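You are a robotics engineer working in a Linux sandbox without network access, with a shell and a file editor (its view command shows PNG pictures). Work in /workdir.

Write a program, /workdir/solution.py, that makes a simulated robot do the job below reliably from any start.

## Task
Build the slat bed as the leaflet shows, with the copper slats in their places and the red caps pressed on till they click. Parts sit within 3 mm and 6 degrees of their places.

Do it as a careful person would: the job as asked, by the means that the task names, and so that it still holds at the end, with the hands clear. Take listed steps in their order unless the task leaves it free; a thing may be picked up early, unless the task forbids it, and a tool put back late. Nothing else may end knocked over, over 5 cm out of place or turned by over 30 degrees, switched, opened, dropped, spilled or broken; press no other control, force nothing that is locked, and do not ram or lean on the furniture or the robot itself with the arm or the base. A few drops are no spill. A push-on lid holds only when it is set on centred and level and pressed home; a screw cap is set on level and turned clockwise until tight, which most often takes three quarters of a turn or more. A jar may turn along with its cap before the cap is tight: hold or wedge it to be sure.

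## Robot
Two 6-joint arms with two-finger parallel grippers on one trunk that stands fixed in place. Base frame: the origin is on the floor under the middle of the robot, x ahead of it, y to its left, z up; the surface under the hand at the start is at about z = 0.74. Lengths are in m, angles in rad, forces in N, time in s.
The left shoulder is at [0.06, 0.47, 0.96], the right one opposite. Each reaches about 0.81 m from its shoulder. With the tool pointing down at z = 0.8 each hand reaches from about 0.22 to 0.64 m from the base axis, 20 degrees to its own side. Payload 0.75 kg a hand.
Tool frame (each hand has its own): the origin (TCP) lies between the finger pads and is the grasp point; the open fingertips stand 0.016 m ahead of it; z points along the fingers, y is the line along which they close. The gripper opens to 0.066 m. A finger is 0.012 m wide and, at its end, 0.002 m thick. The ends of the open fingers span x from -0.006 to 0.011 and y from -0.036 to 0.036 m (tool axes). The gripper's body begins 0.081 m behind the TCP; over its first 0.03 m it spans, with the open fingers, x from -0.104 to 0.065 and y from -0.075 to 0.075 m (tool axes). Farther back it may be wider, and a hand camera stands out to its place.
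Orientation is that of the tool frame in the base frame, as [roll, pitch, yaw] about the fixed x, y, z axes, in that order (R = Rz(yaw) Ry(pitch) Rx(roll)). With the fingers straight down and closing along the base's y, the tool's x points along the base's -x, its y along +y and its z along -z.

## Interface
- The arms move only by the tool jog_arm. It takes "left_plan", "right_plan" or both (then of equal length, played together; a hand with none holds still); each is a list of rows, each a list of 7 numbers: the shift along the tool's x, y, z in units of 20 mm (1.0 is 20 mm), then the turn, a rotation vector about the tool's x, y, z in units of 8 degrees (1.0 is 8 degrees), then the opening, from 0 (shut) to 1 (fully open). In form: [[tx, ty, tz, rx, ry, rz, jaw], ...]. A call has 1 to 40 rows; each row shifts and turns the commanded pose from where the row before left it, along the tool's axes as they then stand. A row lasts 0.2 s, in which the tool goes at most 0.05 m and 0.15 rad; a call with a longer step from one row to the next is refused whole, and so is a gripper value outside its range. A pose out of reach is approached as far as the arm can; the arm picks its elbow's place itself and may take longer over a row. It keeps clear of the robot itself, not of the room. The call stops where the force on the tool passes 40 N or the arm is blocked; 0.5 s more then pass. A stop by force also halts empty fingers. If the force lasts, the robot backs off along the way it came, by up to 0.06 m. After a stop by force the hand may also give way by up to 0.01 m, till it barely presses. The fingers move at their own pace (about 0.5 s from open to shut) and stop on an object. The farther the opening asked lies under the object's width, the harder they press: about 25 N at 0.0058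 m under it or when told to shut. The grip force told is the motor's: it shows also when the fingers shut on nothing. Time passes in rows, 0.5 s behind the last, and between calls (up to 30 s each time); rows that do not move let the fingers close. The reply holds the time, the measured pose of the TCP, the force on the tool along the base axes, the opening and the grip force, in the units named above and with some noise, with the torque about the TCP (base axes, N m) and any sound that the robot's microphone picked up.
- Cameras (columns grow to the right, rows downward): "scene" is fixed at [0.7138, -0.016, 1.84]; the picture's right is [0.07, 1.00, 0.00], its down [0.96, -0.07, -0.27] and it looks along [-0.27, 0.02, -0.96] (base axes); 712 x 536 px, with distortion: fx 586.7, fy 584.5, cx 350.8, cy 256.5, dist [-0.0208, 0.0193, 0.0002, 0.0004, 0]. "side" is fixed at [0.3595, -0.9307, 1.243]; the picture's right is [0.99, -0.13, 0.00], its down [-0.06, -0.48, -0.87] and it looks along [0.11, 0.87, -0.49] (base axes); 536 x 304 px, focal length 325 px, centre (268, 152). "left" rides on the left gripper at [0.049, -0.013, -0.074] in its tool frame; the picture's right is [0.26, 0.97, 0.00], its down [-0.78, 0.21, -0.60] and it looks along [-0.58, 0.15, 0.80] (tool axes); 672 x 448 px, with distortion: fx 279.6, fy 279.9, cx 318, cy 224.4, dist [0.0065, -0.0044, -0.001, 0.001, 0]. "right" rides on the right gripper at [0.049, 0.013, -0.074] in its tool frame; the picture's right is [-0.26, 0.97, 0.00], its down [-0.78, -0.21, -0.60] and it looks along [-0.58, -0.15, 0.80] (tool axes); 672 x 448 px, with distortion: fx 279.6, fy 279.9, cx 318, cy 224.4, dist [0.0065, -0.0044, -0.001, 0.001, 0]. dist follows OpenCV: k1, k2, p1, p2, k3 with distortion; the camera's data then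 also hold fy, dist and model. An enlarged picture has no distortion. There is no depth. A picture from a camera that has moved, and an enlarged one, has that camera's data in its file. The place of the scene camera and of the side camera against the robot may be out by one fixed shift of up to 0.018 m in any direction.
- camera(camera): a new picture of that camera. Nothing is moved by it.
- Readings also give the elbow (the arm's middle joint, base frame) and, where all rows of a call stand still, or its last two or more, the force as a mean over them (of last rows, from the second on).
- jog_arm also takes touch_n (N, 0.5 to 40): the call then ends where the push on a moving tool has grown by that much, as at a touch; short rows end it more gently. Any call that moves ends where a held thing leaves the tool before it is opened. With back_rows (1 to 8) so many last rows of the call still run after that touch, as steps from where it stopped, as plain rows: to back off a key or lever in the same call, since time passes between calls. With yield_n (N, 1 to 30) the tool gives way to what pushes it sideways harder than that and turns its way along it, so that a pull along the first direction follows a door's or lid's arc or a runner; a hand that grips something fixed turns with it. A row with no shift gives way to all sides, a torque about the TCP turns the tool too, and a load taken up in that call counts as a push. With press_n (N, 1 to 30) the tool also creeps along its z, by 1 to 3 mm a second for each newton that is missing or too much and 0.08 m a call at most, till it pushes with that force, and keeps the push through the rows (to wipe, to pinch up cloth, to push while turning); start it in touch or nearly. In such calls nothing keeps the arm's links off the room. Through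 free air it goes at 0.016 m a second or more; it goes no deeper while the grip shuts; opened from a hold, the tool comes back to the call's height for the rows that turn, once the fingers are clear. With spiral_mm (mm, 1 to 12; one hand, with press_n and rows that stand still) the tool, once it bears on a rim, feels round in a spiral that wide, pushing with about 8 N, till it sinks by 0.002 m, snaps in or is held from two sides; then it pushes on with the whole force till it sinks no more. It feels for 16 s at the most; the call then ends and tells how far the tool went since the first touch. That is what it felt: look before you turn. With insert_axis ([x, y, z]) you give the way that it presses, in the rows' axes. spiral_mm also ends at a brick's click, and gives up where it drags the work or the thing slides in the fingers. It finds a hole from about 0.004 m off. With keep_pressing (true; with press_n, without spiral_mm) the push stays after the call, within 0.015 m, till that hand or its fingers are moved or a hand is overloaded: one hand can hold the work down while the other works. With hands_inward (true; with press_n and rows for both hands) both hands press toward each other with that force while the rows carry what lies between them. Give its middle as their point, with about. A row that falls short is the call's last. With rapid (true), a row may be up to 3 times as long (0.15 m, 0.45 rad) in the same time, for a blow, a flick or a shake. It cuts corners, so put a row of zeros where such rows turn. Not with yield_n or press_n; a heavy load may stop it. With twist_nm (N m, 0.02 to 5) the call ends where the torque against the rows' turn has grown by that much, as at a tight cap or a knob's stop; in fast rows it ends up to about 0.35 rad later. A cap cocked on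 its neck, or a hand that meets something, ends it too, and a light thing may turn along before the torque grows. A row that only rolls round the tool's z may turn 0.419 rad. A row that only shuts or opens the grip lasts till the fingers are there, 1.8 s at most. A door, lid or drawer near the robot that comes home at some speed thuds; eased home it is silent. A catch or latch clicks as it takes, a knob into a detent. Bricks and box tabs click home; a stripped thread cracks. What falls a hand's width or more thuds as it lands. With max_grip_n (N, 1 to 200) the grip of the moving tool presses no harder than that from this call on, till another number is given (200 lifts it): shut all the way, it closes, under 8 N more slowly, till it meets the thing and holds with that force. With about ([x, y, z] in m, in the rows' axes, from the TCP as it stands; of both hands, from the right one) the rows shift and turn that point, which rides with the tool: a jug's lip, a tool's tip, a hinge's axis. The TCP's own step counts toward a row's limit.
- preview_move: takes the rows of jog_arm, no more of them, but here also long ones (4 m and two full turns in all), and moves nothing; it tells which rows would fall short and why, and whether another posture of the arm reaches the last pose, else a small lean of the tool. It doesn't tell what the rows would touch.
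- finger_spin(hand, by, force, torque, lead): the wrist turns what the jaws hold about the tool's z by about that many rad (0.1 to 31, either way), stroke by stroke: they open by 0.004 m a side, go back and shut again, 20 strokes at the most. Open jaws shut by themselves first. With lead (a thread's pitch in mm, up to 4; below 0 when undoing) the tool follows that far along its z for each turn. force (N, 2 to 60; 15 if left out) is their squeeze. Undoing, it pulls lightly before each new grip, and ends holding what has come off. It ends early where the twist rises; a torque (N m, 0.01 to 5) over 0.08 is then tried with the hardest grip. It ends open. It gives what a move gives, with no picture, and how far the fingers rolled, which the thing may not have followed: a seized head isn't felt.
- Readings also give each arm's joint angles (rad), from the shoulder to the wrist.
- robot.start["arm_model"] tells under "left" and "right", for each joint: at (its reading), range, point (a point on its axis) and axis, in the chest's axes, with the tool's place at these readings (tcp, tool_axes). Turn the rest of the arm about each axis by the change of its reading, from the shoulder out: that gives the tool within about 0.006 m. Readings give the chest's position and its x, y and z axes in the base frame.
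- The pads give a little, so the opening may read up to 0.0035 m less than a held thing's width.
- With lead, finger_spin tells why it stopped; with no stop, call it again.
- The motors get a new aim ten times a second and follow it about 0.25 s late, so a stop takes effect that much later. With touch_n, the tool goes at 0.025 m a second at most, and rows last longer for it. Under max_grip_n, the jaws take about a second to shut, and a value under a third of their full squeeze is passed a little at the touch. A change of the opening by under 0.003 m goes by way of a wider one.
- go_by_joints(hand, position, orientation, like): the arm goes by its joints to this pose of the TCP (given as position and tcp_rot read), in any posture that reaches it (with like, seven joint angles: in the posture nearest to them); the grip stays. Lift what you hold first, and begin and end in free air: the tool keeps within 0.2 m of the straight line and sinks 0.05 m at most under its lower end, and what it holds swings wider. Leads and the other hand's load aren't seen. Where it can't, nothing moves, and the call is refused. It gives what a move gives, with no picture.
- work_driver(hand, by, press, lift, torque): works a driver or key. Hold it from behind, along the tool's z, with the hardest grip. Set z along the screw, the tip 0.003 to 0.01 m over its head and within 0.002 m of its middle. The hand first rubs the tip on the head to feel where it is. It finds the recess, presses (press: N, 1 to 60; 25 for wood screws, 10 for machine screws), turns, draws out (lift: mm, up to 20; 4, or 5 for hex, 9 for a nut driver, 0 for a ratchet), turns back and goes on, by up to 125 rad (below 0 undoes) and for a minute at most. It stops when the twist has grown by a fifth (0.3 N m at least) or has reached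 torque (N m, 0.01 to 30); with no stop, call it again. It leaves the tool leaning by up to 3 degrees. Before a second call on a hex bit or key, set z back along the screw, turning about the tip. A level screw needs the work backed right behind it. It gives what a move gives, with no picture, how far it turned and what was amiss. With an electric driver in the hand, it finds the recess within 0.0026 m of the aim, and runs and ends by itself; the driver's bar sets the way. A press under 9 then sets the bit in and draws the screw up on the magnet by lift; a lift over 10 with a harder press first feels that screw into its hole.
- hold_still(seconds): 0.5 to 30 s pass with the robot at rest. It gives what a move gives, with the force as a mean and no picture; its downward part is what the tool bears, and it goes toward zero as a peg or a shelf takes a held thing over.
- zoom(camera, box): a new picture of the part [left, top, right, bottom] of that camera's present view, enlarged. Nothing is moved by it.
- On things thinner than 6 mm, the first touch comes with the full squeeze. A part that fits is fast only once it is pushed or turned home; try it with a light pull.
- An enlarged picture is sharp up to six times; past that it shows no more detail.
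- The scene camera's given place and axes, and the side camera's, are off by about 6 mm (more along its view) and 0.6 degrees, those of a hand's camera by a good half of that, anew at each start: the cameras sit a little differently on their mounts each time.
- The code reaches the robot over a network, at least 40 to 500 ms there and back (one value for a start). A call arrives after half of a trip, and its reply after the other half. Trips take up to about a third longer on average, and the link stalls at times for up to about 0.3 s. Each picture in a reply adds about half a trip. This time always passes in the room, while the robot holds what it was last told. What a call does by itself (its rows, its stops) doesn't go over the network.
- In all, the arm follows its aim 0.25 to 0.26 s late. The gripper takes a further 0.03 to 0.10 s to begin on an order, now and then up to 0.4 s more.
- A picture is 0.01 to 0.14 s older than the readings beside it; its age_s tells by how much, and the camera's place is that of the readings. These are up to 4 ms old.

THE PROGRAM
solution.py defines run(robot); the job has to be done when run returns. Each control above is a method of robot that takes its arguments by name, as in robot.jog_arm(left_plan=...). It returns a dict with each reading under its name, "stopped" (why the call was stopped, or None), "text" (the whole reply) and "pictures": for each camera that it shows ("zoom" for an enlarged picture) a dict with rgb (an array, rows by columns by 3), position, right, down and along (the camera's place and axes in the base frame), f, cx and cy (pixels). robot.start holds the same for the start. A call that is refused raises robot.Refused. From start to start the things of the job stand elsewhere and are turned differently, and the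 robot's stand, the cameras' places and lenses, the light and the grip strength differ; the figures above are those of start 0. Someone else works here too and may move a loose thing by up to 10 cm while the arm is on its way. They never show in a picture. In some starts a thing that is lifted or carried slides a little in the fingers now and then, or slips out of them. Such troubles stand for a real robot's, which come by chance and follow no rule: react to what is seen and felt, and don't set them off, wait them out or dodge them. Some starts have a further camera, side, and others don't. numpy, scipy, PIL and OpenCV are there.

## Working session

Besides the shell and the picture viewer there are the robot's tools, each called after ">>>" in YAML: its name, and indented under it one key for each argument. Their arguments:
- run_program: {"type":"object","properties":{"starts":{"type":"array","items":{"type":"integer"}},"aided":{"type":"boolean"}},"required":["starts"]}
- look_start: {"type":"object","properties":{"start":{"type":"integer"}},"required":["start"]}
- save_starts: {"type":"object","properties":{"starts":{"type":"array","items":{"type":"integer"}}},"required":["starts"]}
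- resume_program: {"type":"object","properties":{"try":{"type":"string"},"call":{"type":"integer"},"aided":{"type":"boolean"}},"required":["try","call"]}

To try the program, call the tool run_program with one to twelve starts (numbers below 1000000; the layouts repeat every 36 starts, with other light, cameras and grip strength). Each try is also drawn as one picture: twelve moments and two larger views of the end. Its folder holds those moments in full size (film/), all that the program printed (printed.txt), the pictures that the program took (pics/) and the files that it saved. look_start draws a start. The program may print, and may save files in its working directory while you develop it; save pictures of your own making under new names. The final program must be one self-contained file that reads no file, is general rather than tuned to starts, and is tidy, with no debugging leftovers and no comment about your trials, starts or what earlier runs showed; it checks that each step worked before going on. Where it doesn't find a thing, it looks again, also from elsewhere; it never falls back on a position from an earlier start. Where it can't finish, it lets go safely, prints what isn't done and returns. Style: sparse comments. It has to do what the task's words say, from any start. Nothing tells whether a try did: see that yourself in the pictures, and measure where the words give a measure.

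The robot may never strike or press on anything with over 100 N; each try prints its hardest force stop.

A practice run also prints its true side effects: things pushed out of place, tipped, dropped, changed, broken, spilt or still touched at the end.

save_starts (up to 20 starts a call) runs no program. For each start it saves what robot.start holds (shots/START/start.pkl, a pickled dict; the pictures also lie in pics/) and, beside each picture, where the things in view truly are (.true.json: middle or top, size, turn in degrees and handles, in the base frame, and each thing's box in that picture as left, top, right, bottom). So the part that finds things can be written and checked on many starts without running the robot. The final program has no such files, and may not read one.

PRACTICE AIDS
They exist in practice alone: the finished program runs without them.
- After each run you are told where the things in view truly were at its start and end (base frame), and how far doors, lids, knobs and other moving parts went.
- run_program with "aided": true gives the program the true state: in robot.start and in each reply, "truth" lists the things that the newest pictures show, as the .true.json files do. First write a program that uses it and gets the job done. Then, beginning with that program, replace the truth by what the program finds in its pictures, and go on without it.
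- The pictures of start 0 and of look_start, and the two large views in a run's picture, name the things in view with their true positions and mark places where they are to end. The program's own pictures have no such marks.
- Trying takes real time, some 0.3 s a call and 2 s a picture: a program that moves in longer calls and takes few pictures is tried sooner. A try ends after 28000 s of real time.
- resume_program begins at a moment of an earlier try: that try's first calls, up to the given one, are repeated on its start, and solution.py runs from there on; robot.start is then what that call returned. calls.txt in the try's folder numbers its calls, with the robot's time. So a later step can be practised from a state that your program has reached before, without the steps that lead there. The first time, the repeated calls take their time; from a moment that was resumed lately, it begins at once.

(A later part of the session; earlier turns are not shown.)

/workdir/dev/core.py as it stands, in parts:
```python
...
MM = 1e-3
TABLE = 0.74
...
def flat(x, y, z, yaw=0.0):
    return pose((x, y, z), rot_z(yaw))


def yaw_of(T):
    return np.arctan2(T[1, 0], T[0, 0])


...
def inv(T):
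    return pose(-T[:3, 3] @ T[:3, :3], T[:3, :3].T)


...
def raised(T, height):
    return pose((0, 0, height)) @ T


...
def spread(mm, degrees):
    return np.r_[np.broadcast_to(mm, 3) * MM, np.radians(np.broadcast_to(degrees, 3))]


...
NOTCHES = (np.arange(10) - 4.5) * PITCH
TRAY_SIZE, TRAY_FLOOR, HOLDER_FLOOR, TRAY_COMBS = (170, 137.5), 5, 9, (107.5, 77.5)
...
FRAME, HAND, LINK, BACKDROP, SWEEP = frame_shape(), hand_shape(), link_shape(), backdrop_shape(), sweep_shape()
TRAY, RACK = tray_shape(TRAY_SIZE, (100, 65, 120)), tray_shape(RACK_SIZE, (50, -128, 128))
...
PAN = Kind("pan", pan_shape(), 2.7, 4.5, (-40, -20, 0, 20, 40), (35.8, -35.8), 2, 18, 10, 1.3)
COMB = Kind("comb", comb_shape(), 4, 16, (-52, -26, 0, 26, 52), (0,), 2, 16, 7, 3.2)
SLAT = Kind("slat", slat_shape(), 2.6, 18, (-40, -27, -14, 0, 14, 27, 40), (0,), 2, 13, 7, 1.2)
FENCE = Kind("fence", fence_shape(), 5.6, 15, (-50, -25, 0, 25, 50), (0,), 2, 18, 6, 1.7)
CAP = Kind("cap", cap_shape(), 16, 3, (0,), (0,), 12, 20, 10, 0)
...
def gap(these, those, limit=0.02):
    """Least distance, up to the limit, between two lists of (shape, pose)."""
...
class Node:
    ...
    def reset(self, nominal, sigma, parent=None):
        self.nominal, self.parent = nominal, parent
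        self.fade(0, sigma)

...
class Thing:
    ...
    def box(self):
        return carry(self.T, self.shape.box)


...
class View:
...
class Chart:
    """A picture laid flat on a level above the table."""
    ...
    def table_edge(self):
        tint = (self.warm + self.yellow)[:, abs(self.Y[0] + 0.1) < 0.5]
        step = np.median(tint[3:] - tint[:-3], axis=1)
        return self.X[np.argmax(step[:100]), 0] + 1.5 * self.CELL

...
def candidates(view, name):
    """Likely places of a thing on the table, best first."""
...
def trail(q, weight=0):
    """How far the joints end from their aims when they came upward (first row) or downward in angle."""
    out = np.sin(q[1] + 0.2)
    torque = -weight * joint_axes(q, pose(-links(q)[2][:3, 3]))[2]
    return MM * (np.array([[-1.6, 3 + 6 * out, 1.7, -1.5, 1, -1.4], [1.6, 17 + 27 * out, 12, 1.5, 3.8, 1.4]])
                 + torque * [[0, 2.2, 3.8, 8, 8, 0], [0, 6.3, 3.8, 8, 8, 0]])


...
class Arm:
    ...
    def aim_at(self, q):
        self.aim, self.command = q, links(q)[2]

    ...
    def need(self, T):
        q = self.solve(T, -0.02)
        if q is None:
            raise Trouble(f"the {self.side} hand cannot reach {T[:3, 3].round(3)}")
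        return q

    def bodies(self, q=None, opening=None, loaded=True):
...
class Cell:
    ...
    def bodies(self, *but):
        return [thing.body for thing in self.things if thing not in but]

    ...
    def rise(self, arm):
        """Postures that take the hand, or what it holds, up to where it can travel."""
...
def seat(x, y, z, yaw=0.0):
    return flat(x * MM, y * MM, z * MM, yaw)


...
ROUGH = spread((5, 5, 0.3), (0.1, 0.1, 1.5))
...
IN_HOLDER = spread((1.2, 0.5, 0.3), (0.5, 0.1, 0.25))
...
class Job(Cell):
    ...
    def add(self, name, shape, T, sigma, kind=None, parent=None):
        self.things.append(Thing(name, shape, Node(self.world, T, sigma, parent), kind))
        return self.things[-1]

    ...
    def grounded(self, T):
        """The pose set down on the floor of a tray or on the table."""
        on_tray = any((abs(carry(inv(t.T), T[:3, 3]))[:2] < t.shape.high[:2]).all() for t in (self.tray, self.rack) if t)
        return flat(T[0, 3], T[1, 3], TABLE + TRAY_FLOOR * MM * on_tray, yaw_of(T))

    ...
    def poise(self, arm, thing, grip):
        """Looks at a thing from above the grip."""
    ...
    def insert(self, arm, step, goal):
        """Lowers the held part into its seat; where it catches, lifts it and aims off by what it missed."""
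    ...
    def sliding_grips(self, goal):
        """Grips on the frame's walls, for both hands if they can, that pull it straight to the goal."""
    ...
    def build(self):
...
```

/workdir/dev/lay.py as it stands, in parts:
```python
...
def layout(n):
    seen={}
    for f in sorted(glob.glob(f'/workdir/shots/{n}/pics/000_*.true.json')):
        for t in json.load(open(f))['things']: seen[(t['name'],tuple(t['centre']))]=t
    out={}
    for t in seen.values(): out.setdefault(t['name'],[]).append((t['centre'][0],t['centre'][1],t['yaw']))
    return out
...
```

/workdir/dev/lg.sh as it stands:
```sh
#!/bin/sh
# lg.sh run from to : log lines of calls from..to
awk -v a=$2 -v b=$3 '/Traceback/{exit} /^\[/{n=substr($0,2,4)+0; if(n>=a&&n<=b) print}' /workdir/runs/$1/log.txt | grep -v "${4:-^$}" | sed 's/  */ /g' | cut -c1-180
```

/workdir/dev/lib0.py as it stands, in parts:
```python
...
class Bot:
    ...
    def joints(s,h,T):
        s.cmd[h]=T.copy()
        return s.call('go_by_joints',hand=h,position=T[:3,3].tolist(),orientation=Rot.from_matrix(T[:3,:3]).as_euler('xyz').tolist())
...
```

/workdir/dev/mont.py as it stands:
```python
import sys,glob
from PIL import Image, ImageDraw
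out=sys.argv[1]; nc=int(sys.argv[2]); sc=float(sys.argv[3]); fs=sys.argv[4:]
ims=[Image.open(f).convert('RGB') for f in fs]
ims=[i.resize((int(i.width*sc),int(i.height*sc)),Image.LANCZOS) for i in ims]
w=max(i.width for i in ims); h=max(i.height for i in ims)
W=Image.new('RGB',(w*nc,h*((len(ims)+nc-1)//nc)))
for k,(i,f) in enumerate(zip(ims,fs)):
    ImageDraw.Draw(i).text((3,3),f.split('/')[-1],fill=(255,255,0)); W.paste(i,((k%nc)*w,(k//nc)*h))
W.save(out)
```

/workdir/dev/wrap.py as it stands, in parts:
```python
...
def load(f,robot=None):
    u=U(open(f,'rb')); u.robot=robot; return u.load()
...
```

```bash
cd /workdir; sh dev/lg.sh 022_start0 302 388 '\] inspect\|\] route\|\] -> route None\|miss \[' | cut -c1-140 | sed 's/^\[ //'
```

```text
302] fit 0302_002 left f280 cap:0.88/27 z2=0 d [-0.2 0.2 -0. ] (296.7 58.7 740.0 | -179.8 t0.0) 0.1s
302] grasp left cap cap (-2.6 1.5 19.5 | -30.0 t0.0)
303] . jog l n15 F[ 1.3 -1.9 3.6] o36.2 err [ 0.5 -0.7 0.5]
304] . jog l n4 F[-0.6 0.9 2.3] o0.1 
304] TROUBLE the fingers missed the cap
304] recover
305] . jog l n4 F[-2.8 4.1 2.1] o8.1 
306] . jog r n4 F[ 0.5 -2.4 -2.1] o33.0 
307] . jog l n14 F[ 0.3 -0.3 -5.5] o8.1 err [-1. 0.3 -0.8]
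308] . jog l n40 F[2.4 8.2 0.5] o66.1 
309] . jog l n11 F[1.5 7.5 1.9] o66.1 err [1.4 1. 0. ]
310] fit 0310_003 scene f1413 frame:0.54/426 co:0.39/130 co:0.72/131 st:0.65/88 st:0.51/96 st:0.44/95 z2=20 d [-0. -0. 0.] (444.8 -5.7 740
310] fit 0310_004 scene f1413 frame:0.54/426 co:0.36/130 co:0.70/130 st:0.59/88 st:0.58/96 st:0.62/95 z2=11 d [-2.1 -2. -0.1] (442.7 -7.7 
311] fit 0311_005 scene f3517 cap:0.00/30 z2=0 d [0. 0. 0.] (296.7 58.6 740.0 | -179.8 t0.0) 0.1s
311] fit 0311_006 scene f3517 cap:0.08/30 z2=9 d [-14.5 2. 0. ] (282.2 60.7 740.0 | -179.8 t0.0) 0.1s
311] find cap
312] locate cap 
313] fit 0313_007 scene f3515 cap:0.08/30 z2=9 d [-14.8 -2.7 0. ] (282.0 56.0 740.0 | -179.8 t0.0) 0.1s
314] fit 0314_008 scene f3520 cap:0.85/31 z2=0 d [ 0.8 -0.4 -0. ] (349.9 75.6 740.0 | 180.0 t0.0) 0.1s
314] CK 625.70
314] fit cap
314] route cap (514.5 140.5 793.7 | 36.5 t0.1)
314] -> route [('left', 4, '0.0')]
314] take left cap (0.0 0.0 0.0 | 150.0 t0.0) 
314] poise left cap (-1.1 0.6 21.0 | -30.0 t10.0)
315] . jog l n40 F[-6.5 6.1 1.2] o66.1 
316] . jog l n10 F[-4.2 7.9 0.5] o66.1 err [ 0.4 0.6 -0.3]
317] fit 0317_009 left f280 cap:0.88/28 z2=0 d [-0.4 0.1 -0.1] (349.5 75.7 739.9 | 180.0 t0.0) 0.1s
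317] grasp left cap cap (-1.1 0.6 21.0 | -30.0 t10.0)
318] . jog l n15 F[-7.4 10.7 6.9] o35.6 err [-1.2 1. 0.5]
319] . jog l n4 F[-4. 5.2 4.3] o14.9 
319] insert left cap (143.0 76.0 53.9 | -60.0 t0.0)
320] . jog l n22 F[ 0. -1. 12.7] o14.9 err [ 4.3 -2. 11.8]
320] watch right cap 
321] . jog r n40 F[-5.4 -7.3 1.2] o66.3 
322] . jog r n11 F[-3.9 -8.9 1.9] o66.3 err [ 0.3 -1. -0.7]
322] inspect left cap
323] fit 0323_010 right f743 cap:0.79/22 fr:0.52/77 co:0.00/2 co:0.00/0 fe:0.00/0 fe:0.10/156 z2=1 d [ 0.9 -0.2 1.3] (520.8 137.8 832.0 | 
324] fit 0324_011 left f280 cap:0.69/26 fr:0.58/129 co:0.28/55 co:0.39/22 fe:0.44/15 fe:0.15/125 z2=3 d [-0.2 -0.1 -0.1] (520.5 137.7 831.
324] -> inspect (146.2 70.2 92.1 | -60.1 t1.1) doubt 0.25
325] . jog l n9 F[ 1.8 -1.7 8.1] o14.3 err [ 3.7 -1.3 12.2]
325] inspect left cap
326] fit 0326_012 right f750 cap:0.46/21 fr:0.17/111 co:0.51/8 co:0.00/0 fe:0.00/0 fe:0.16/205 z2=2 d [-1.3 0.6 0.5] (517.4 139.5 811.2 | 
326] fit 0326_013 right f750 cap:0.51/21 fr:0.19/110 co:0.73/8 co:0.00/0 fe:0.00/0 fe:0.14/204 z2=3 d [-1.6 0.8 0.6] (517.1 139.7 811.2 | 
326] fit 0326_014 right f750 cap:0.51/21 fr:0.18/111 co:0.73/9 co:0.00/0 fe:0.00/0 fe:0.14/204 z2=2 d [-0.1 -0. 0.3] (518.6 138.9 810.9 | 
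327] fit 0327_015 left f280 cap:0.51/27 fr:0.20/113 co:0.06/32 co:0.01/10 fe:0.70/1 fe:0.24/169 z2=2 d [-0.2 -0.1 0.1] (517.3 139.4 811.3 
327] fit 0327_016 left f280 cap:0.73/28 fr:0.22/122 co:0.03/33 co:0.03/11 fe:0.77/1 fe:0.26/170 z2=3 d [ 1. -0.2 2.5] (518.5 139.3 813.7 |
327] -> inspect (145.4 72.7 73.9 | -60.4 t2.1) doubt 0.43
328] . jog l n7 F[11.1 -9. -2.6] o14.2 err [0.4 0.3 0.8]
328] inspect left cap
329] fit 0329_017 right f738 cap:0.79/15 fr:0.39/102 co:0.61/7 co:0.00/0 fe:0.00/0 fe:0.18/195 z2=1 d [-0.7 0.4 0.7] (512.4 141.6 821.1 | 
330] fit 0330_018 left f280 cap:0.68/28 fr:0.41/118 co:0.31/29 co:0.69/14 fe:0.28/6 fe:0.18/174 z2=4 d [ 0. 0.1 -0.3] (512.4 141.7 820.8 |
330] -> inspect (142.0 78.3 81.0 | -59.9 t0.2) doubt 0.23
331] . jog l n8 F[ 0.3 -0.5 4.9] o14.2 err [1.4 0.2 2.2]
331] inspect left cap
332] fit 0332_019 right f749 cap:0.84/13 fr:0.44/112 co:0.59/8 co:0.00/0 fe:0.00/0 fe:0.17/221 z2=1 d [ 0.2 -0.1 0.3] (514.6 141.0 801.2 |
333] fit 0333_020 left f280 cap:0.73/28 fr:0.40/97 co:0.39/22 co:0.47/3 fe:0.00/0 fe:0.11/186 z2=5 d [ 0.1 0.1 -0.5] (514.6 141.0 800.8 | 
333] -> inspect (143.4 76.4 60.9 | -60.0 t0.1) doubt 0.23
334] . jog l n5 F[-2.8 1.5 11.1] o14.2 err [ 0.7 -0.5 4.8]
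334] release left 
335] . jog l n4 F[ 0.1 0.3 10.3] o26.0 
336] . jog l n11 F[ 0.5 -1.2 -5.1] o26.3 err [-0.4 0.8 -1.8]
336] inspect left cap
337] fit 0337_021 right f754 cap:0.81/31 fr:0.51/115 co:0.64/8 co:0.00/0 fe:0.00/0 fe:0.22/218 z2=3 d [ 1.2 1.8 -1.8] (516.5 142.3 795.2 |
338] fit 0338_022 left f280 cap:0.65/32 fr:0.49/103 co:0.48/30 co:0.73/32 fe:0.02/2 fe:0.19/122 z2=4 d [-1.8 -1. 0.8] (514.7 141.3 796.0 |
338] fit 0338_023 left f280 cap:0.74/22 fr:0.50/103 co:0.45/30 co:0.74/32 fe:0.03/2 fe:0.20/123 z2=3 d [ 0.6 -1.7 -3.6] (517.1 140.6 791.6
339] fit 0339_024 scene f3515 cap:0.00/0 fr:0.85/137 co:0.58/166 co:0.00/0 fe:0.00/0 fe:0.15/157 z2=2 d [ 0. -0. -0.] (517.2 140.6 791.6 |
339] -> inspect (145.2 74.5 51.8 | -59.9 t1.0) doubt 1.12
339] press cap
339] TROUBLE a cap is out of reach
339] recover
340] . jog l n4 F[ 0.5 0.3 -4.9] o33.3 
341] . jog r n40 F[ 2.8 -7.3 0.3] o66.3 
342] . jog r n11 F[ 2. -7.1 1.4] o66.3 err [ 0.7 -1.1 -1.2]
343] . jog l n40 F[1.2 7.2 2.1] o66.0 
344] . jog l n3 F[0.4 7. 2.6] o66.0 err [ 1.5 0.5 -0.1]
345] fit 0345_025 scene f1413 frame:0.77/424 co:0.70/128 co:0.85/131 st:0.72/88 st:0.80/96 st:0.84/95 z2=13 d [-0. -0. -0.] (444.8 -5.8 74
346] fit 0346_026 scene f3515 cap:0.78/19 z2=18 d [-0.5 0.1 0.5] (515.8 141.1 793.4 | -23.2 t1.7) 0.1s
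346] CK 698.20
346] fit cap
346] route cap (514.5 140.5 793.8 | 36.5 t0.1)
346] -> route [('left', 3, '0.0')]
346] take left cap (0.0 0.0 0.0 | 90.0 t0.0) 
346] poise left cap (-0.0 3.0 19.5 | -90.0 t0.0)
347] . jog l n40 F[-11.7 8. 0.3] o66.0 
348] . jog l n3 F[-12.2 9.5 -0.5] o66.0 err [ 0.5 1.8 -0.2]
349] fit 0349_027 left f280 cap:0.83/18 fr:0.50/104 co:0.67/53 st:0.71/40 pa:0.00/0 fe:0.31/105 z2=18 d [-1.7 1.5 0.3] (514.1 142.6 793.7 
349] grasp left cap cap (-0.0 3.0 19.5 | -90.0 t0.0)
350] . jog l n14 F[ 1.2 -0.6 2.8] o35.8 err [0.4 0.3 0.5]
351] . jog l n4 F[-5.9 3.8 3. ] o14.6 
351] insert left cap (143.0 76.0 53.9 | 30.0 t0.0)
352] . jog l n14 F[ 1.3 -1.5 2.9] o14.6 err [-0.4 -0.7 2.1]
352] watch right cap 
353] . jog r n40 F[-5.2 -5.6 0.2] o66.3 
354] . jog r n13 F[-1.4 -3.6 2.7] o66.3 err [0.7 0.2 0.4]
354] inspect left cap
355] fit 0355_028 right f1006 cap:0.74/20 fr:0.53/97 co:0.00/0 co:0.00/0 fe:0.00/0 fe:0.18/192 z2=5 d [-0.1 -0.8 3.2] (513.0 140.0 821.6 |
356] fit 0356_029 left f280 cap:0.64/25 fr:0.56/157 co:0.69/68 co:0.00/0 fe:0.00/0 fe:0.29/161 z2=3 d [-0.4 -0.1 0. ] (512.7 139.9 821.6 |
356] fit 0356_030 left f280 cap:0.74/24 fr:0.55/156 co:0.72/68 co:0.00/0 fe:0.00/0 fe:0.27/165 z2=7 d [-0.2 0.9 -2.5] (512.9 140.9 819.1 |
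356] -> inspect (142.0 77.4 79.2 | 29.8 t0.1) doubt 0.36
357] . jog l n8 F[ 3.3 -1.4 6.2] o14.5 err [0.6 0.3 3.1]
357] inspect left cap
358] fit 0358_031 right f1015 cap:0.81/15 fr:0.56/103 co:0.36/3 co:0.00/0 fe:0.00/0 fe:0.21/219 z2=5 d [-0.4 -1.4 2.6] (514.8 139.2 804.6 
359] fit 0359_032 left f280 cap:0.68/25 fr:0.59/141 co:0.70/79 co:0.00/0 fe:0.00/0 fe:0.32/163 z2=10 d [0. 0.3 0.1] (514.8 139.5 804.6 | 6
359] -> inspect (142.7 75.1 64.8 | 30.1 t2.3) doubt 0.17
360] . jog l n8 F[ 14.2 -10. -1.8] o14.5 err [-0.1 -1.7 0.2]
360] inspect left cap
361] fit 0361_033 right f1003 cap:0.74/21 fr:0.55/94 co:0.00/0 co:0.00/0 fe:0.00/0 fe:0.19/190 z2=1 d [ 0.1 0.3 -0.4] (514.2 138.9 819.7 |
362] fit 0362_034 left f280 cap:0.69/25 fr:0.56/151 co:0.65/72 co:0.00/0 fe:0.00/0 fe:0.28/165 z2=3 d [ 0.3 0.2 -0.3] (514.4 139.0 819.4 |
362] -> inspect (142.1 74.9 79.6 | 29.8 t0.1) doubt 0.17
363] . jog l n8 F[-2.9 1.8 2.4] o14.5 err [-0.2 1.1 -0.3]
363] inspect left cap
364] fit 0364_035 right f1017 cap:0.74/13 fr:0.59/111 co:0.37/4 co:0.00/0 fe:0.00/0 fe:0.18/220 z2=2 d [ 0.1 -0. 0.8] (513.8 141.4 799.3 |
365] fit 0365_036 left f280 cap:0.61/25 fr:0.59/143 co:0.70/83 co:0.00/0 fe:0.00/0 fe:0.26/158 z2=5 d [-0. -0.3 -0.2] (513.8 141.1 799.1 |
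365] fit 0365_037 left f280 cap:0.74/25 fr:0.59/143 co:0.69/83 co:0.00/0 fe:0.00/0 fe:0.26/160 z2=5 d [-0. 0.3 -2.1] (513.8 141.7 797.2 | 
365] -> inspect (143.2 77.4 57.3 | 29.8 t1.7) doubt 0.31
366] . jog l n4 F[ 3.9 -2.1 8.2] o14.1 err [ 0.8 -0.4 2.3]
366] release left 
367] . jog l n4 F[ 0.6 -2.1 3.6] o25.8 
368] . jog l n11 F[ 5.1 -4.7 -3.9] o25.8 err [-0.5 -1.8 -0.2]
368] inspect left cap
369] fit 0369_038 right f1018 cap:0.78/31 fr:0.58/113 co:0.44/3 co:0.00/0 fe:0.00/0 fe:0.20/222 z2=6 d [1.2 0.1 1.2] (515.8 141.3 795.7 | 
370] fit 0370_039 left f280 cap:0.73/27 fr:0.58/144 co:0.56/65 co:0.00/0 fe:0.00/0 fe:0.24/127 z2=7 d [-1.2 -0.4 0.7] (514.6 140.9 796.4 |
370] -> inspect (143.4 76.3 56.5 | 29.8 t1.0) doubt 0.26
370] press cap
371] . jog l n6 F[-12.1 9.1 -0.9] o0.1 err [ 0.5 -0.5 -0.3]
372] . jog l n7 F[ 1.2 -0.6 2.8] o0.1 err [ 0.1 -0.5 0.8]
373] . jog l n5 F[-9.8 6. 12.4] o0.1 err [ 2.6 -2.1 11.4]
374] . jog l n5 F[ 2.3 -1.7 18.1] o0.1 err [ 5.2 -4. 18.8]
375] . jog l n5 F[-4.6 3.1 23.6] o0.1 err [ 8. -6.1 27. ]
376] . jog l n5 F[ 7.2 -4.8 17.9] o0.1 heard: snap err [11.2 -6.4 23.7]
377] . jog l n11 F[ 0.7 -0.8 -4.9] o0.1 err [ 0.4 1.1 -1.8]
377] inspect left cap
378] fit 0378_040 right f1015 cap:0.81/27 fr:0.53/111 co:0.44/3 co:0.00/0 fe:0.00/0 fe:0.20/220 z2=8 d [ 1.2 0.4 -1.1] (515.9 141.3 795.3 
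379] fit 0379_041 left f280 cap:0.69/25 fr:0.59/147 co:0.61/63 co:0.00/0 fe:0.00/0 fe:0.18/122 z2=9 d [-1.3 -0.6 0.7] (514.5 140.7 795.9 |
379] -> inspect (143.2 76.1 56.0 | 29.7 t1.3) doubt 0.29
379] CK 756.10
379] fit cap
379] route cap (604.9 18.3 793.7 | 36.5 t0.1)
379] -> route None
379] route cap (604.9 18.3 793.7 | 36.5 t0.1)
379] -> route None
379] route cap (604.9 18.3 793.7 | 36.5 t0.1)
379] -> route None
379] move_cap cap 
379] route cap (298.5 58.1 740.0 | 0.0 t0.0)
379] -> route [('right', 3, '0.1')]
379] take right cap (0.0 0.0 0.0 | -120.0 t0.0) 
379] poise right cap (-1.5 -2.6 19.5 | 60.0 t0.0)
380] . jog r n37 F[-10.2 -0.2 -0.8] o66.3 err [ 0.5 -0.3 0.9]
381] fit 0381_042 right f280 cap:0.84/28 z2=0 d [ 0.7 0.6 -0. ] (543.5 -487.1 740.0 | 0.4 t0.0) 0.1s
381] grasp right cap cap (-1.5 -2.6 19.5 | 60.0 t0.0)
382] . jog r n15 F[-0.8 0.6 2.4] o35.9 err [ 0.3 -0.8 1.2]
383] . jog r n4 F[-4.4 -0.3 5. ] o15.2 
383] set_down right (298.5 58.1 740.0 | -60.0 t0.0)
384] . jog r n40 F[0.7 2.5 3.3] o15.2 
385] . jog r n4 F[-0.9 -1.4 6.6] o15.2 err [-0.6 0.4 1.7]
385] release right
386] . jog r n4 F[0.8 1.3 0.3] o26.0 
386] route cap (604.9 18.3 793.7 | 36.5 t0.1)
386] -> route None
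386] TROUBLE no way to take the cap to its place
386] recover
387] . jog l n4 F[-5.4 4.6 -2.4] o8.0 
388] . jog r n4 F[0.9 1.7 0. ] o32.9 
```

```bash
cd /workdir; python dev/mont.py /tmp/m.jpg 2 1 runs/022_start0/f/0293*.jpg runs/022_start0/f/0302*.jpg runs/022_start0/f/0310_003.jpg runs/022_start0/f/0317*.jpg; head -30 runs/022_start0/log.txt | cut -c1-150
```

```text
[   0] resume /workdir/runs/021_start0/ck_558.10.pkl
[ 291] CK 558.10
[ 291] fit cap
[ 291]  route cap (514.1 141.0 793.7 | 36.5 t0.1)
[ 291]   -> route None
[ 291]  route cap (514.1 141.0 793.7 | 36.5 t0.1)
[ 291]   -> route None
[ 291]  route cap (514.1 141.0 793.7 | 36.5 t0.1)
[ 291]   -> route None
[ 291]  route cap (514.1 141.0 793.7 | 36.5 t0.1)
[ 291]   -> route None
[ 291]  move_cap cap 
[ 291]   route cap (298.5 58.6 740.0 | 0.0 t0.0)
[ 291]    -> route [('right', 2, '0.0')]
[ 291]   take right cap (0.0 0.0 0.0 | 60.0 t0.0) 
[ 291]    poise right cap (2.3 4.1 19.8 | -120.0 t10.0)
[ 292]     . jog r n17 F[ 7.9  2.7 -2.3] o65.9    err [-0.5  1.2  0.1]
[ 293]     fit 0293_001 right f280 cap:0.78/28 z2=0 d [ 0.1  0.1 -0. ] (391.4 -420.7 745.0 | 0.4 t0.0) 0.1s
[ 293]    grasp right cap cap (2.3 4.1 19.8 | -120.0 t10.0)
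[ 294]     . jog r n15 F[0.8 0.2 3.2] o35.8    err [1.  0.5 1.7]
[ 294]     miss [1.1 0.5 1.6] [1.2 1.6]
[ 295]     . jog r n4 F[-4.  -0.2  4.4] o15.1  
[ 295]   set_down right (298.5 58.6 740.0 | 180.0 t0.0)
[ 296]    . jog r n40 F[0.4 1.1 3.2] o15.1  
[ 297]    . jog r n6 F[1.  1.5 5.6] o15.1    err [-1.5 -0.3  1.3]
[ 297]    release right
[ 298]     . jog r n4 F[ 0.9  3.7 -0.6] o26.1  
[ 298]  route cap (514.1 141.0 793.7 | 36.5 t0.1)
[ 298]   -> route [('left', 3, '0.0')]
```

View /tmp/m.jpg

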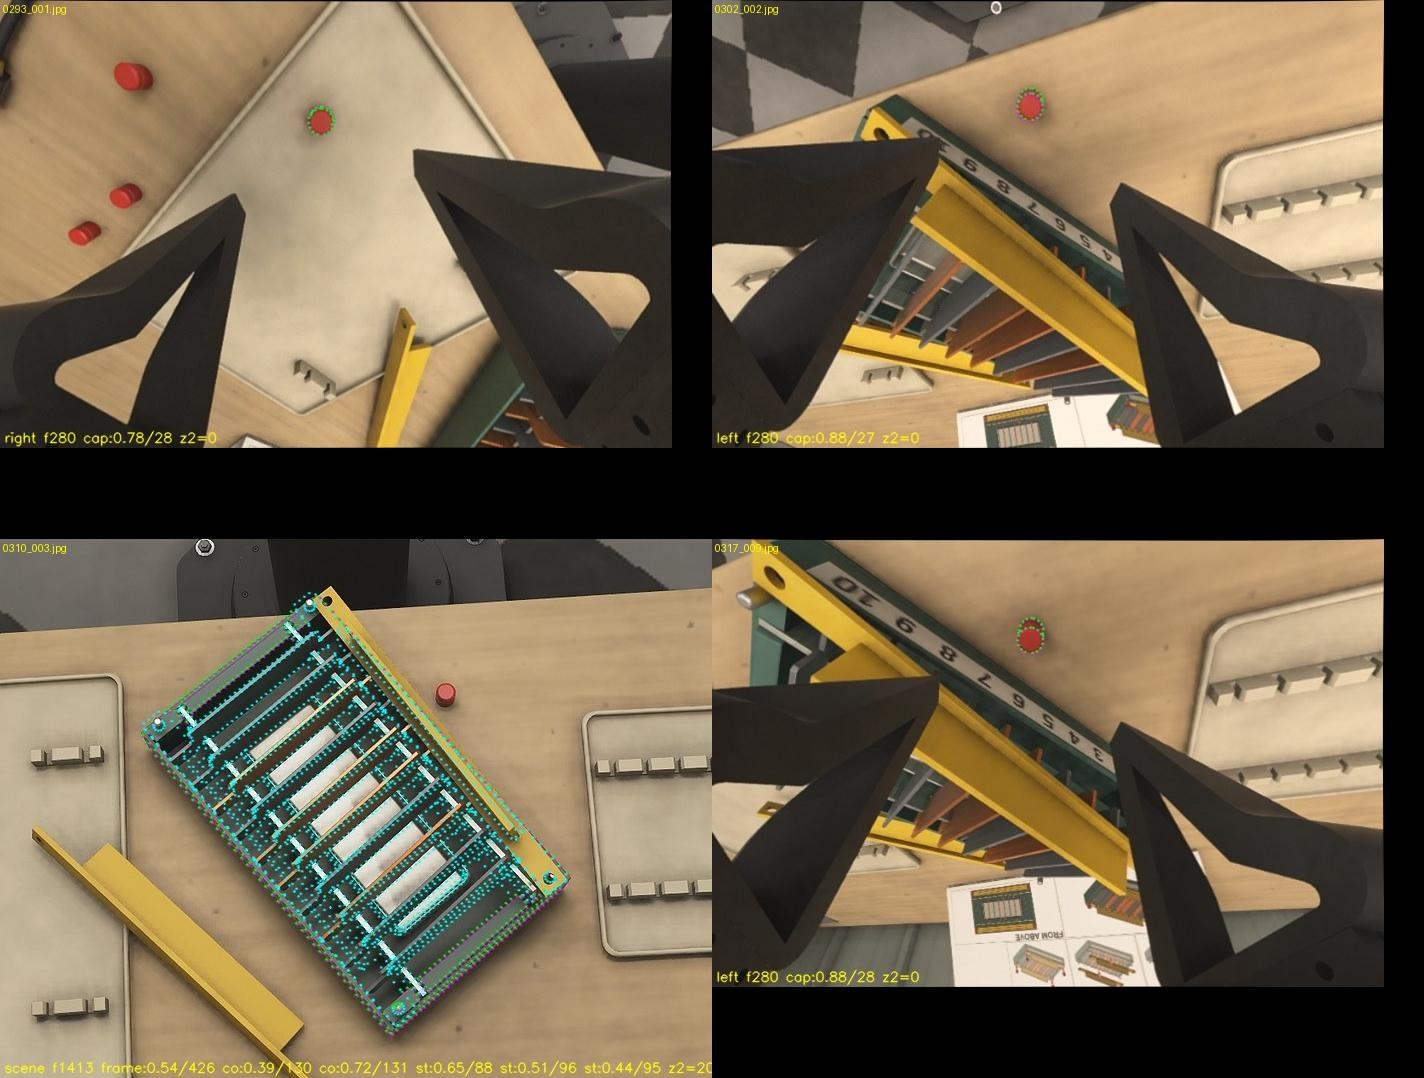

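```bash
cd /workdir; cat dev/lay.py; cat dev/t12.py | head -50; python -c "
import pickle;print(pickle.load(open('/workdir/dev/edges.pkl','rb')))"; ls dev/*.pkl
```

```text
import json,glob,numpy as np,pickle
def layout(n):
    seen={}
    for f in sorted(glob.glob(f'/workdir/shots/{n}/pics/000_*.true.json')):
        for t in json.load(open(f))['things']: seen[(t['name'],tuple(t['centre']))]=t
    out={}
    for t in seen.values(): out.setdefault(t['name'],[]).append((t['centre'][0],t['centre'][1],t['yaw']))
    return out
if __name__=='__main__':
  for n in range(36):
    L=layout(n); sl=sorted(L['steel slat']+L['copper slat'],key=lambda a:a[1])
    print(n,'F',L['slat frame'],'P',L.get('slag pan'),'C',sorted(L['slat comb'],key=lambda a:-a[1]),'E',sorted(L['fence'],key=lambda a:-a[1]),'S',len(sl),sl[0],sl[-1])
import sys,pickle,time; sys.path.insert(0,'/workdir/dev')
from core import *; from lay import layout
def cam(p): return pose(p['position'],cv2.Rodrigues(cv2.Rodrigues(np.c_[p['right'],p['down'],p['along']])[0])[0])
for n in map(int,sys.argv[1:]) if sys.argv[1:] else range(36):
    st=pickle.load(open(f'shots/{n}/start.pkl','rb')); p=st['pictures']['scene']; w=World(); v=View(p,Node(w,cam(p),spread(10,.6))); L=layout(n)
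    c1=max(L['slat comb'],key=lambda a:a[1]); S=np.array(L['steel slat']+L['copper slat'])
    tr={'frame':L['slat frame'],'pan':L.get('slag pan',[(0,0,0)]),'fence':L['fence'],'rack':[(*S[:,:2].mean(0),S[0,2])],'tray':[(*carry(flat(c1[0],c1[1],0,np.radians(c1[2])),(0,-.1075,0))[:2],c1[2])]}
    s=f'{n:2d} e{Chart(v,0).table_edge():.3f}'; t0=time.time()
    for name,tt in tr.items():
        C=candidates(v,name); s+=f' |{name[:2]}'
        for x,y,a in tt:
            d=[np.hypot(T[0,3]-x,T[1,3]-y) for T in C]; i=int(np.argmin(d)) if d else 0
            s+=f' #{i} {d[i]*1e3:3.0f} {(np.degrees(yaw_of(C[i]))-a+90)%180-90:2.0f}' if d else ' none'
    print(s,'caps',len(candidates(v,'cap')),'%.1fs'%(time.time()-t0),flush=True)
{0: np.float64(0.26799999999999935), 1: np.float64(0.36799999999999944), 2: np.float64(0.25599999999999934), 3: np.float64(0.26799999999999935), 4: np.float64(0.37199999999999944), 5: np.float64(0.22799999999999931), 6: np.float64(0.36799999999999944), 7: np.float64(0.37599999999999945), 8: np.float64(0.3199999999999994), 9: np.float64(0.3319999999999994), 10: np.float64(0.25599999999999934), 11: np.float64(0.27599999999999936), 12: np.float64(0.3519999999999994), 13: np.float64(0.27199999999999935), 14: np.float64(0.37599999999999945), 15: np.float64(0.26399999999999935), 16: np.float64(0.25999999999999934), 17: np.float64(0.2239999999999993), 18: np.float64(0.22799999999999931), 19: np.float64(0.3159999999999994), 20: np.float64(0.26799999999999935), 21: np.float64(0.27199999999999935), 22: np.float64(0.3199999999999994), 23: np.float64(0.2159999999999993), 24: np.float64(0.3039999999999994), 25: np.float64(0.2199999999999993), 26: np.float64(0.25999999999999934), 27: np.float64(0.27599999999999936), 28: np.float64(0.25599999999999934), 29: np.float64(0.3159999999999994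), 30: np.float64(0.26799999999999935), 31: np.float64(0.27999999999999936), 32: np.float64(0.28399999999999936), 33: np.float64(0.27199999999999935), 34: np.float64(0.37599999999999945), 35: np.float64(0.3239999999999994)}
dev/cal0.pkl
dev/cal1.pkl
dev/edges.pkl
```

```bash
cd /workdir; cat > dev/dry.py <<'EOF'
"""Kinematic dry run of the whole job on the saved layouts: planning only."""
import os
os.environ['OMP_NUM_THREADS']=os.environ['OPENBLAS_NUM_THREADS']='1'
import sys,pickle,time,collections; sys.path.insert(0,'/workdir/dev')
from core import *; import core; from lay import layout
np.set_printoptions(suppress=True,linewidth=220,precision=1)
def fmt(T): return '(%.0f %.0f %.0f)'%(*(T[:2,3]*1e3),np.degrees(yaw_of(T)))
class R:
    class Refused(Exception): pass
class Dry(Job):
    def __init__(s,n,jitter=0):
        r=R(); r.start=pickle.load(open(f'/workdir/shots/{n}/start.pkl','rb')); super().__init__(r)
        s.n=n; s.rows=0; s.notes=[]; s.costs=[]; s.hits=collections.Counter(); s.check=True; s.thick=0
        rng=np.random.default_rng(n+100*jitter)
        if jitter:
            for a in s.arms: s.world.x[a.joints.slots]=rng.normal(size=6)*[.005,.008,.008,.02,.04,.04]; s.world.x[a.base.slots]=rng.normal(size=6)*spread(4,.3)
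    def survey(s):
        L=layout(s.n); v=View(s.pictures['scene'],s.scene); s.edge=Chart(v,0).table_edge(); s.adrift=False
        P=lambda a:flat(a[0],a[1],TABLE,np.radians(a[2]))
        c1=max(L['slat comb'],key=lambda a:a[1]); S=np.array(L['steel slat']+L['copper slat'])
        s.frame=s.add('frame',FRAME,P(L['slat frame'][0]),ROUGH)
        s.tray=s.add('tray',TRAY,P(c1)@flat(0,-.1075,0),ROUGH); s.rack=s.add('rack',RACK,P((*S[:,:2].mean(0),S[0,2])),ROUGH)
        for y in TRAY_COMBS: s.add('comb',COMB.shape,seat(0,y,HOLDER_FLOOR),IN_HOLDER,COMB,s.tray.node)
        for i,y in enumerate(NOTCHES): s.add('copper slat' if i>5 else 'steel slat',SLAT.shape,seat(0,y,HOLDER_FLOOR),IN_HOLDER,SLAT,s.rack.node)
        far=max(t.box()[:,0].max() for t in (s.frame,s.tray,s.rack)); s.bounds=[(BACKDROP,flat(far+.04,0,TABLE))]
        s.add('pan',PAN.shape,s.grounded(P(L['slag pan'][0])),ROUGH,PAN)
        for f in L['fence']: s.add('fence',FENCE.shape,s.grounded(P(f)),ROUGH,FENCE)
        caps=[s.grounded(T) for T in candidates(v,'cap') if T[0,3]>s.edge and gap([(CAP.shape,raised(s.grounded(T),.002))],s.bounds+s.bodies())>0][:4]
        for i in range(4-len(caps)): caps.append(s.grounded(s.tray.T@flat(-.1+.06*i,-.18,0))); s.notes.append('fakecap')
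        for T in caps: s.add('cap',CAP.shape,T,ROUGH,CAP)
        for a in s.arms: a.joints.q=a.rest; a.aim_at(a.rest)
    def shoot(s,*a,**k): return None
    def match(s,*a,**k): return True
    def jump(s,arm,q): arm.joints.q=q
    def inspect(s,*a): pass
    def send(s,aims,wait=0,**k):
        for arm,a in aims.items():
            if len(a): arm.joints.q=a[-1]+trail(a[-1]).mean(0); arm.aim_at(a[-1])
        s.heard='snap'
    def move(s,arm,postures,opening=None,**k):
        if opening is not None: arm.asked=opening; arm.opening=opening or s.thick*MM
        s.rows+=len(postures)+5; s.heard='snap'
        who=sys._getframe(1).f_code.co_name
        if s.check and who in('travel',):
            for q in postures[::2]:
                B=arm.bodies(q,loaded=False)
                for t in s.things:
                    if t is not arm.held and t is not s.part and gap(B,[t.body],.001)<0: s.hits[t.name+':'+sys._getframe(2).f_code.co_name]+=1
        if len(postures): arm.joints.q=postures[-1]; arm.aim_at(postures[-1])
    def grasp(s,arm,thing,kind,grip): s.thick=kind.thickness; super().grasp(arm,thing,kind,grip)
    def route(s,part,goal):
        r=super().route(part,goal)
        if r: s.costs.append((part.name.split()[-1][:2],len(r),r[-1].end.cost))
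        return r
    def slide(s,goal):
        team=s.sliding_grips(goal); s.notes.append(f"slide{len(team)} {fmt(s.frame.T)}>{fmt(goal)}"); start=s.frame.T
        for arm,_,tool in team: s.poise(arm,s.frame,inv(start)@tool); arm.busy=True
        s.frame.node.reset(goal,ROUGH)
        for arm,_,tool in team: arm.joints.q=arm.need(goal@inv(start)@tool); arm.opening=.022; s.move(arm,s.rise(arm)); arm.busy=False
    def recover(s): raise Stop()
    def attempt(s,action,*args):
        try: return action(*args)
        except Trouble as e: raise Stop(f'{e} @{len(s.todo)}')
class Stop(Exception): pass
def one(n,jitter=0):
    j=Dry(n,jitter); t=time.time(); res='ok'
    try: j.build()
    except (Stop,Trouble) as e: res='FAIL '+str(e)
    worst={}
    for k,l,c in j.costs: worst[k]=max(worst.get(k,0),c)
    near=j.frame.box()[:,0].min()-j.edge
    return f"{n:2d} {res} {' '.join(j.notes)} edge{near*1e3:+.0f} ho{sum(l>1 for _,l,_ in j.costs)} "+' '.join(f'{k}{c:.1f}' for k,c in worst.items())+f" rows{j.rows} {dict(j.hits) or ''} {time.time()-t:.0f}s",j
def line(a): return one(*a)[0]
if __name__=='__main__':
    import multiprocessing
    jit=int(os.environ.get('J',0))
    with multiprocessing.Pool(2) as p:
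        for l in p.imap(line,[(n,jit) for n in (list(map(int,sys.argv[1:])) or range(36))]): print(l,flush=True)
EOF
timeout 550 python dev/dry.py 0 3 7 28 2>&1 | tail -20
```

```text
 0 FAIL a cap is out of reach @4 slide2 (448 -6 -144)>(428 -6 -144) edge-16 ho0 pa0.0 co0.0 sl0.0 fe0.0 ca0.0 rows2778  4s
 3 FAIL a cap is out of reach @4 slide2 (482 -73 -174)>(402 -43 -174) edge-27 ho0 pa0.0 co0.0 sl0.8 fe0.0 ca0.0 rows2928  4s
 7 FAIL a cap is out of reach @4 fakecap slide2 (571 -15 162)>(441 -15 162) edge-108 ho5 pa0.0 co0.8 sl1.3 fe1.3 ca0.0 rows3650  5s
28 FAIL the right hand cannot reach [ 0.5 -0.2  0.9] @13  edge+113 ho4 pa0.0 co0.0 sl1.2 rows1850  3s
cap before [ 0.  -0.  -1.5]
cap seen [ 0.  -0.  -1.5]
```

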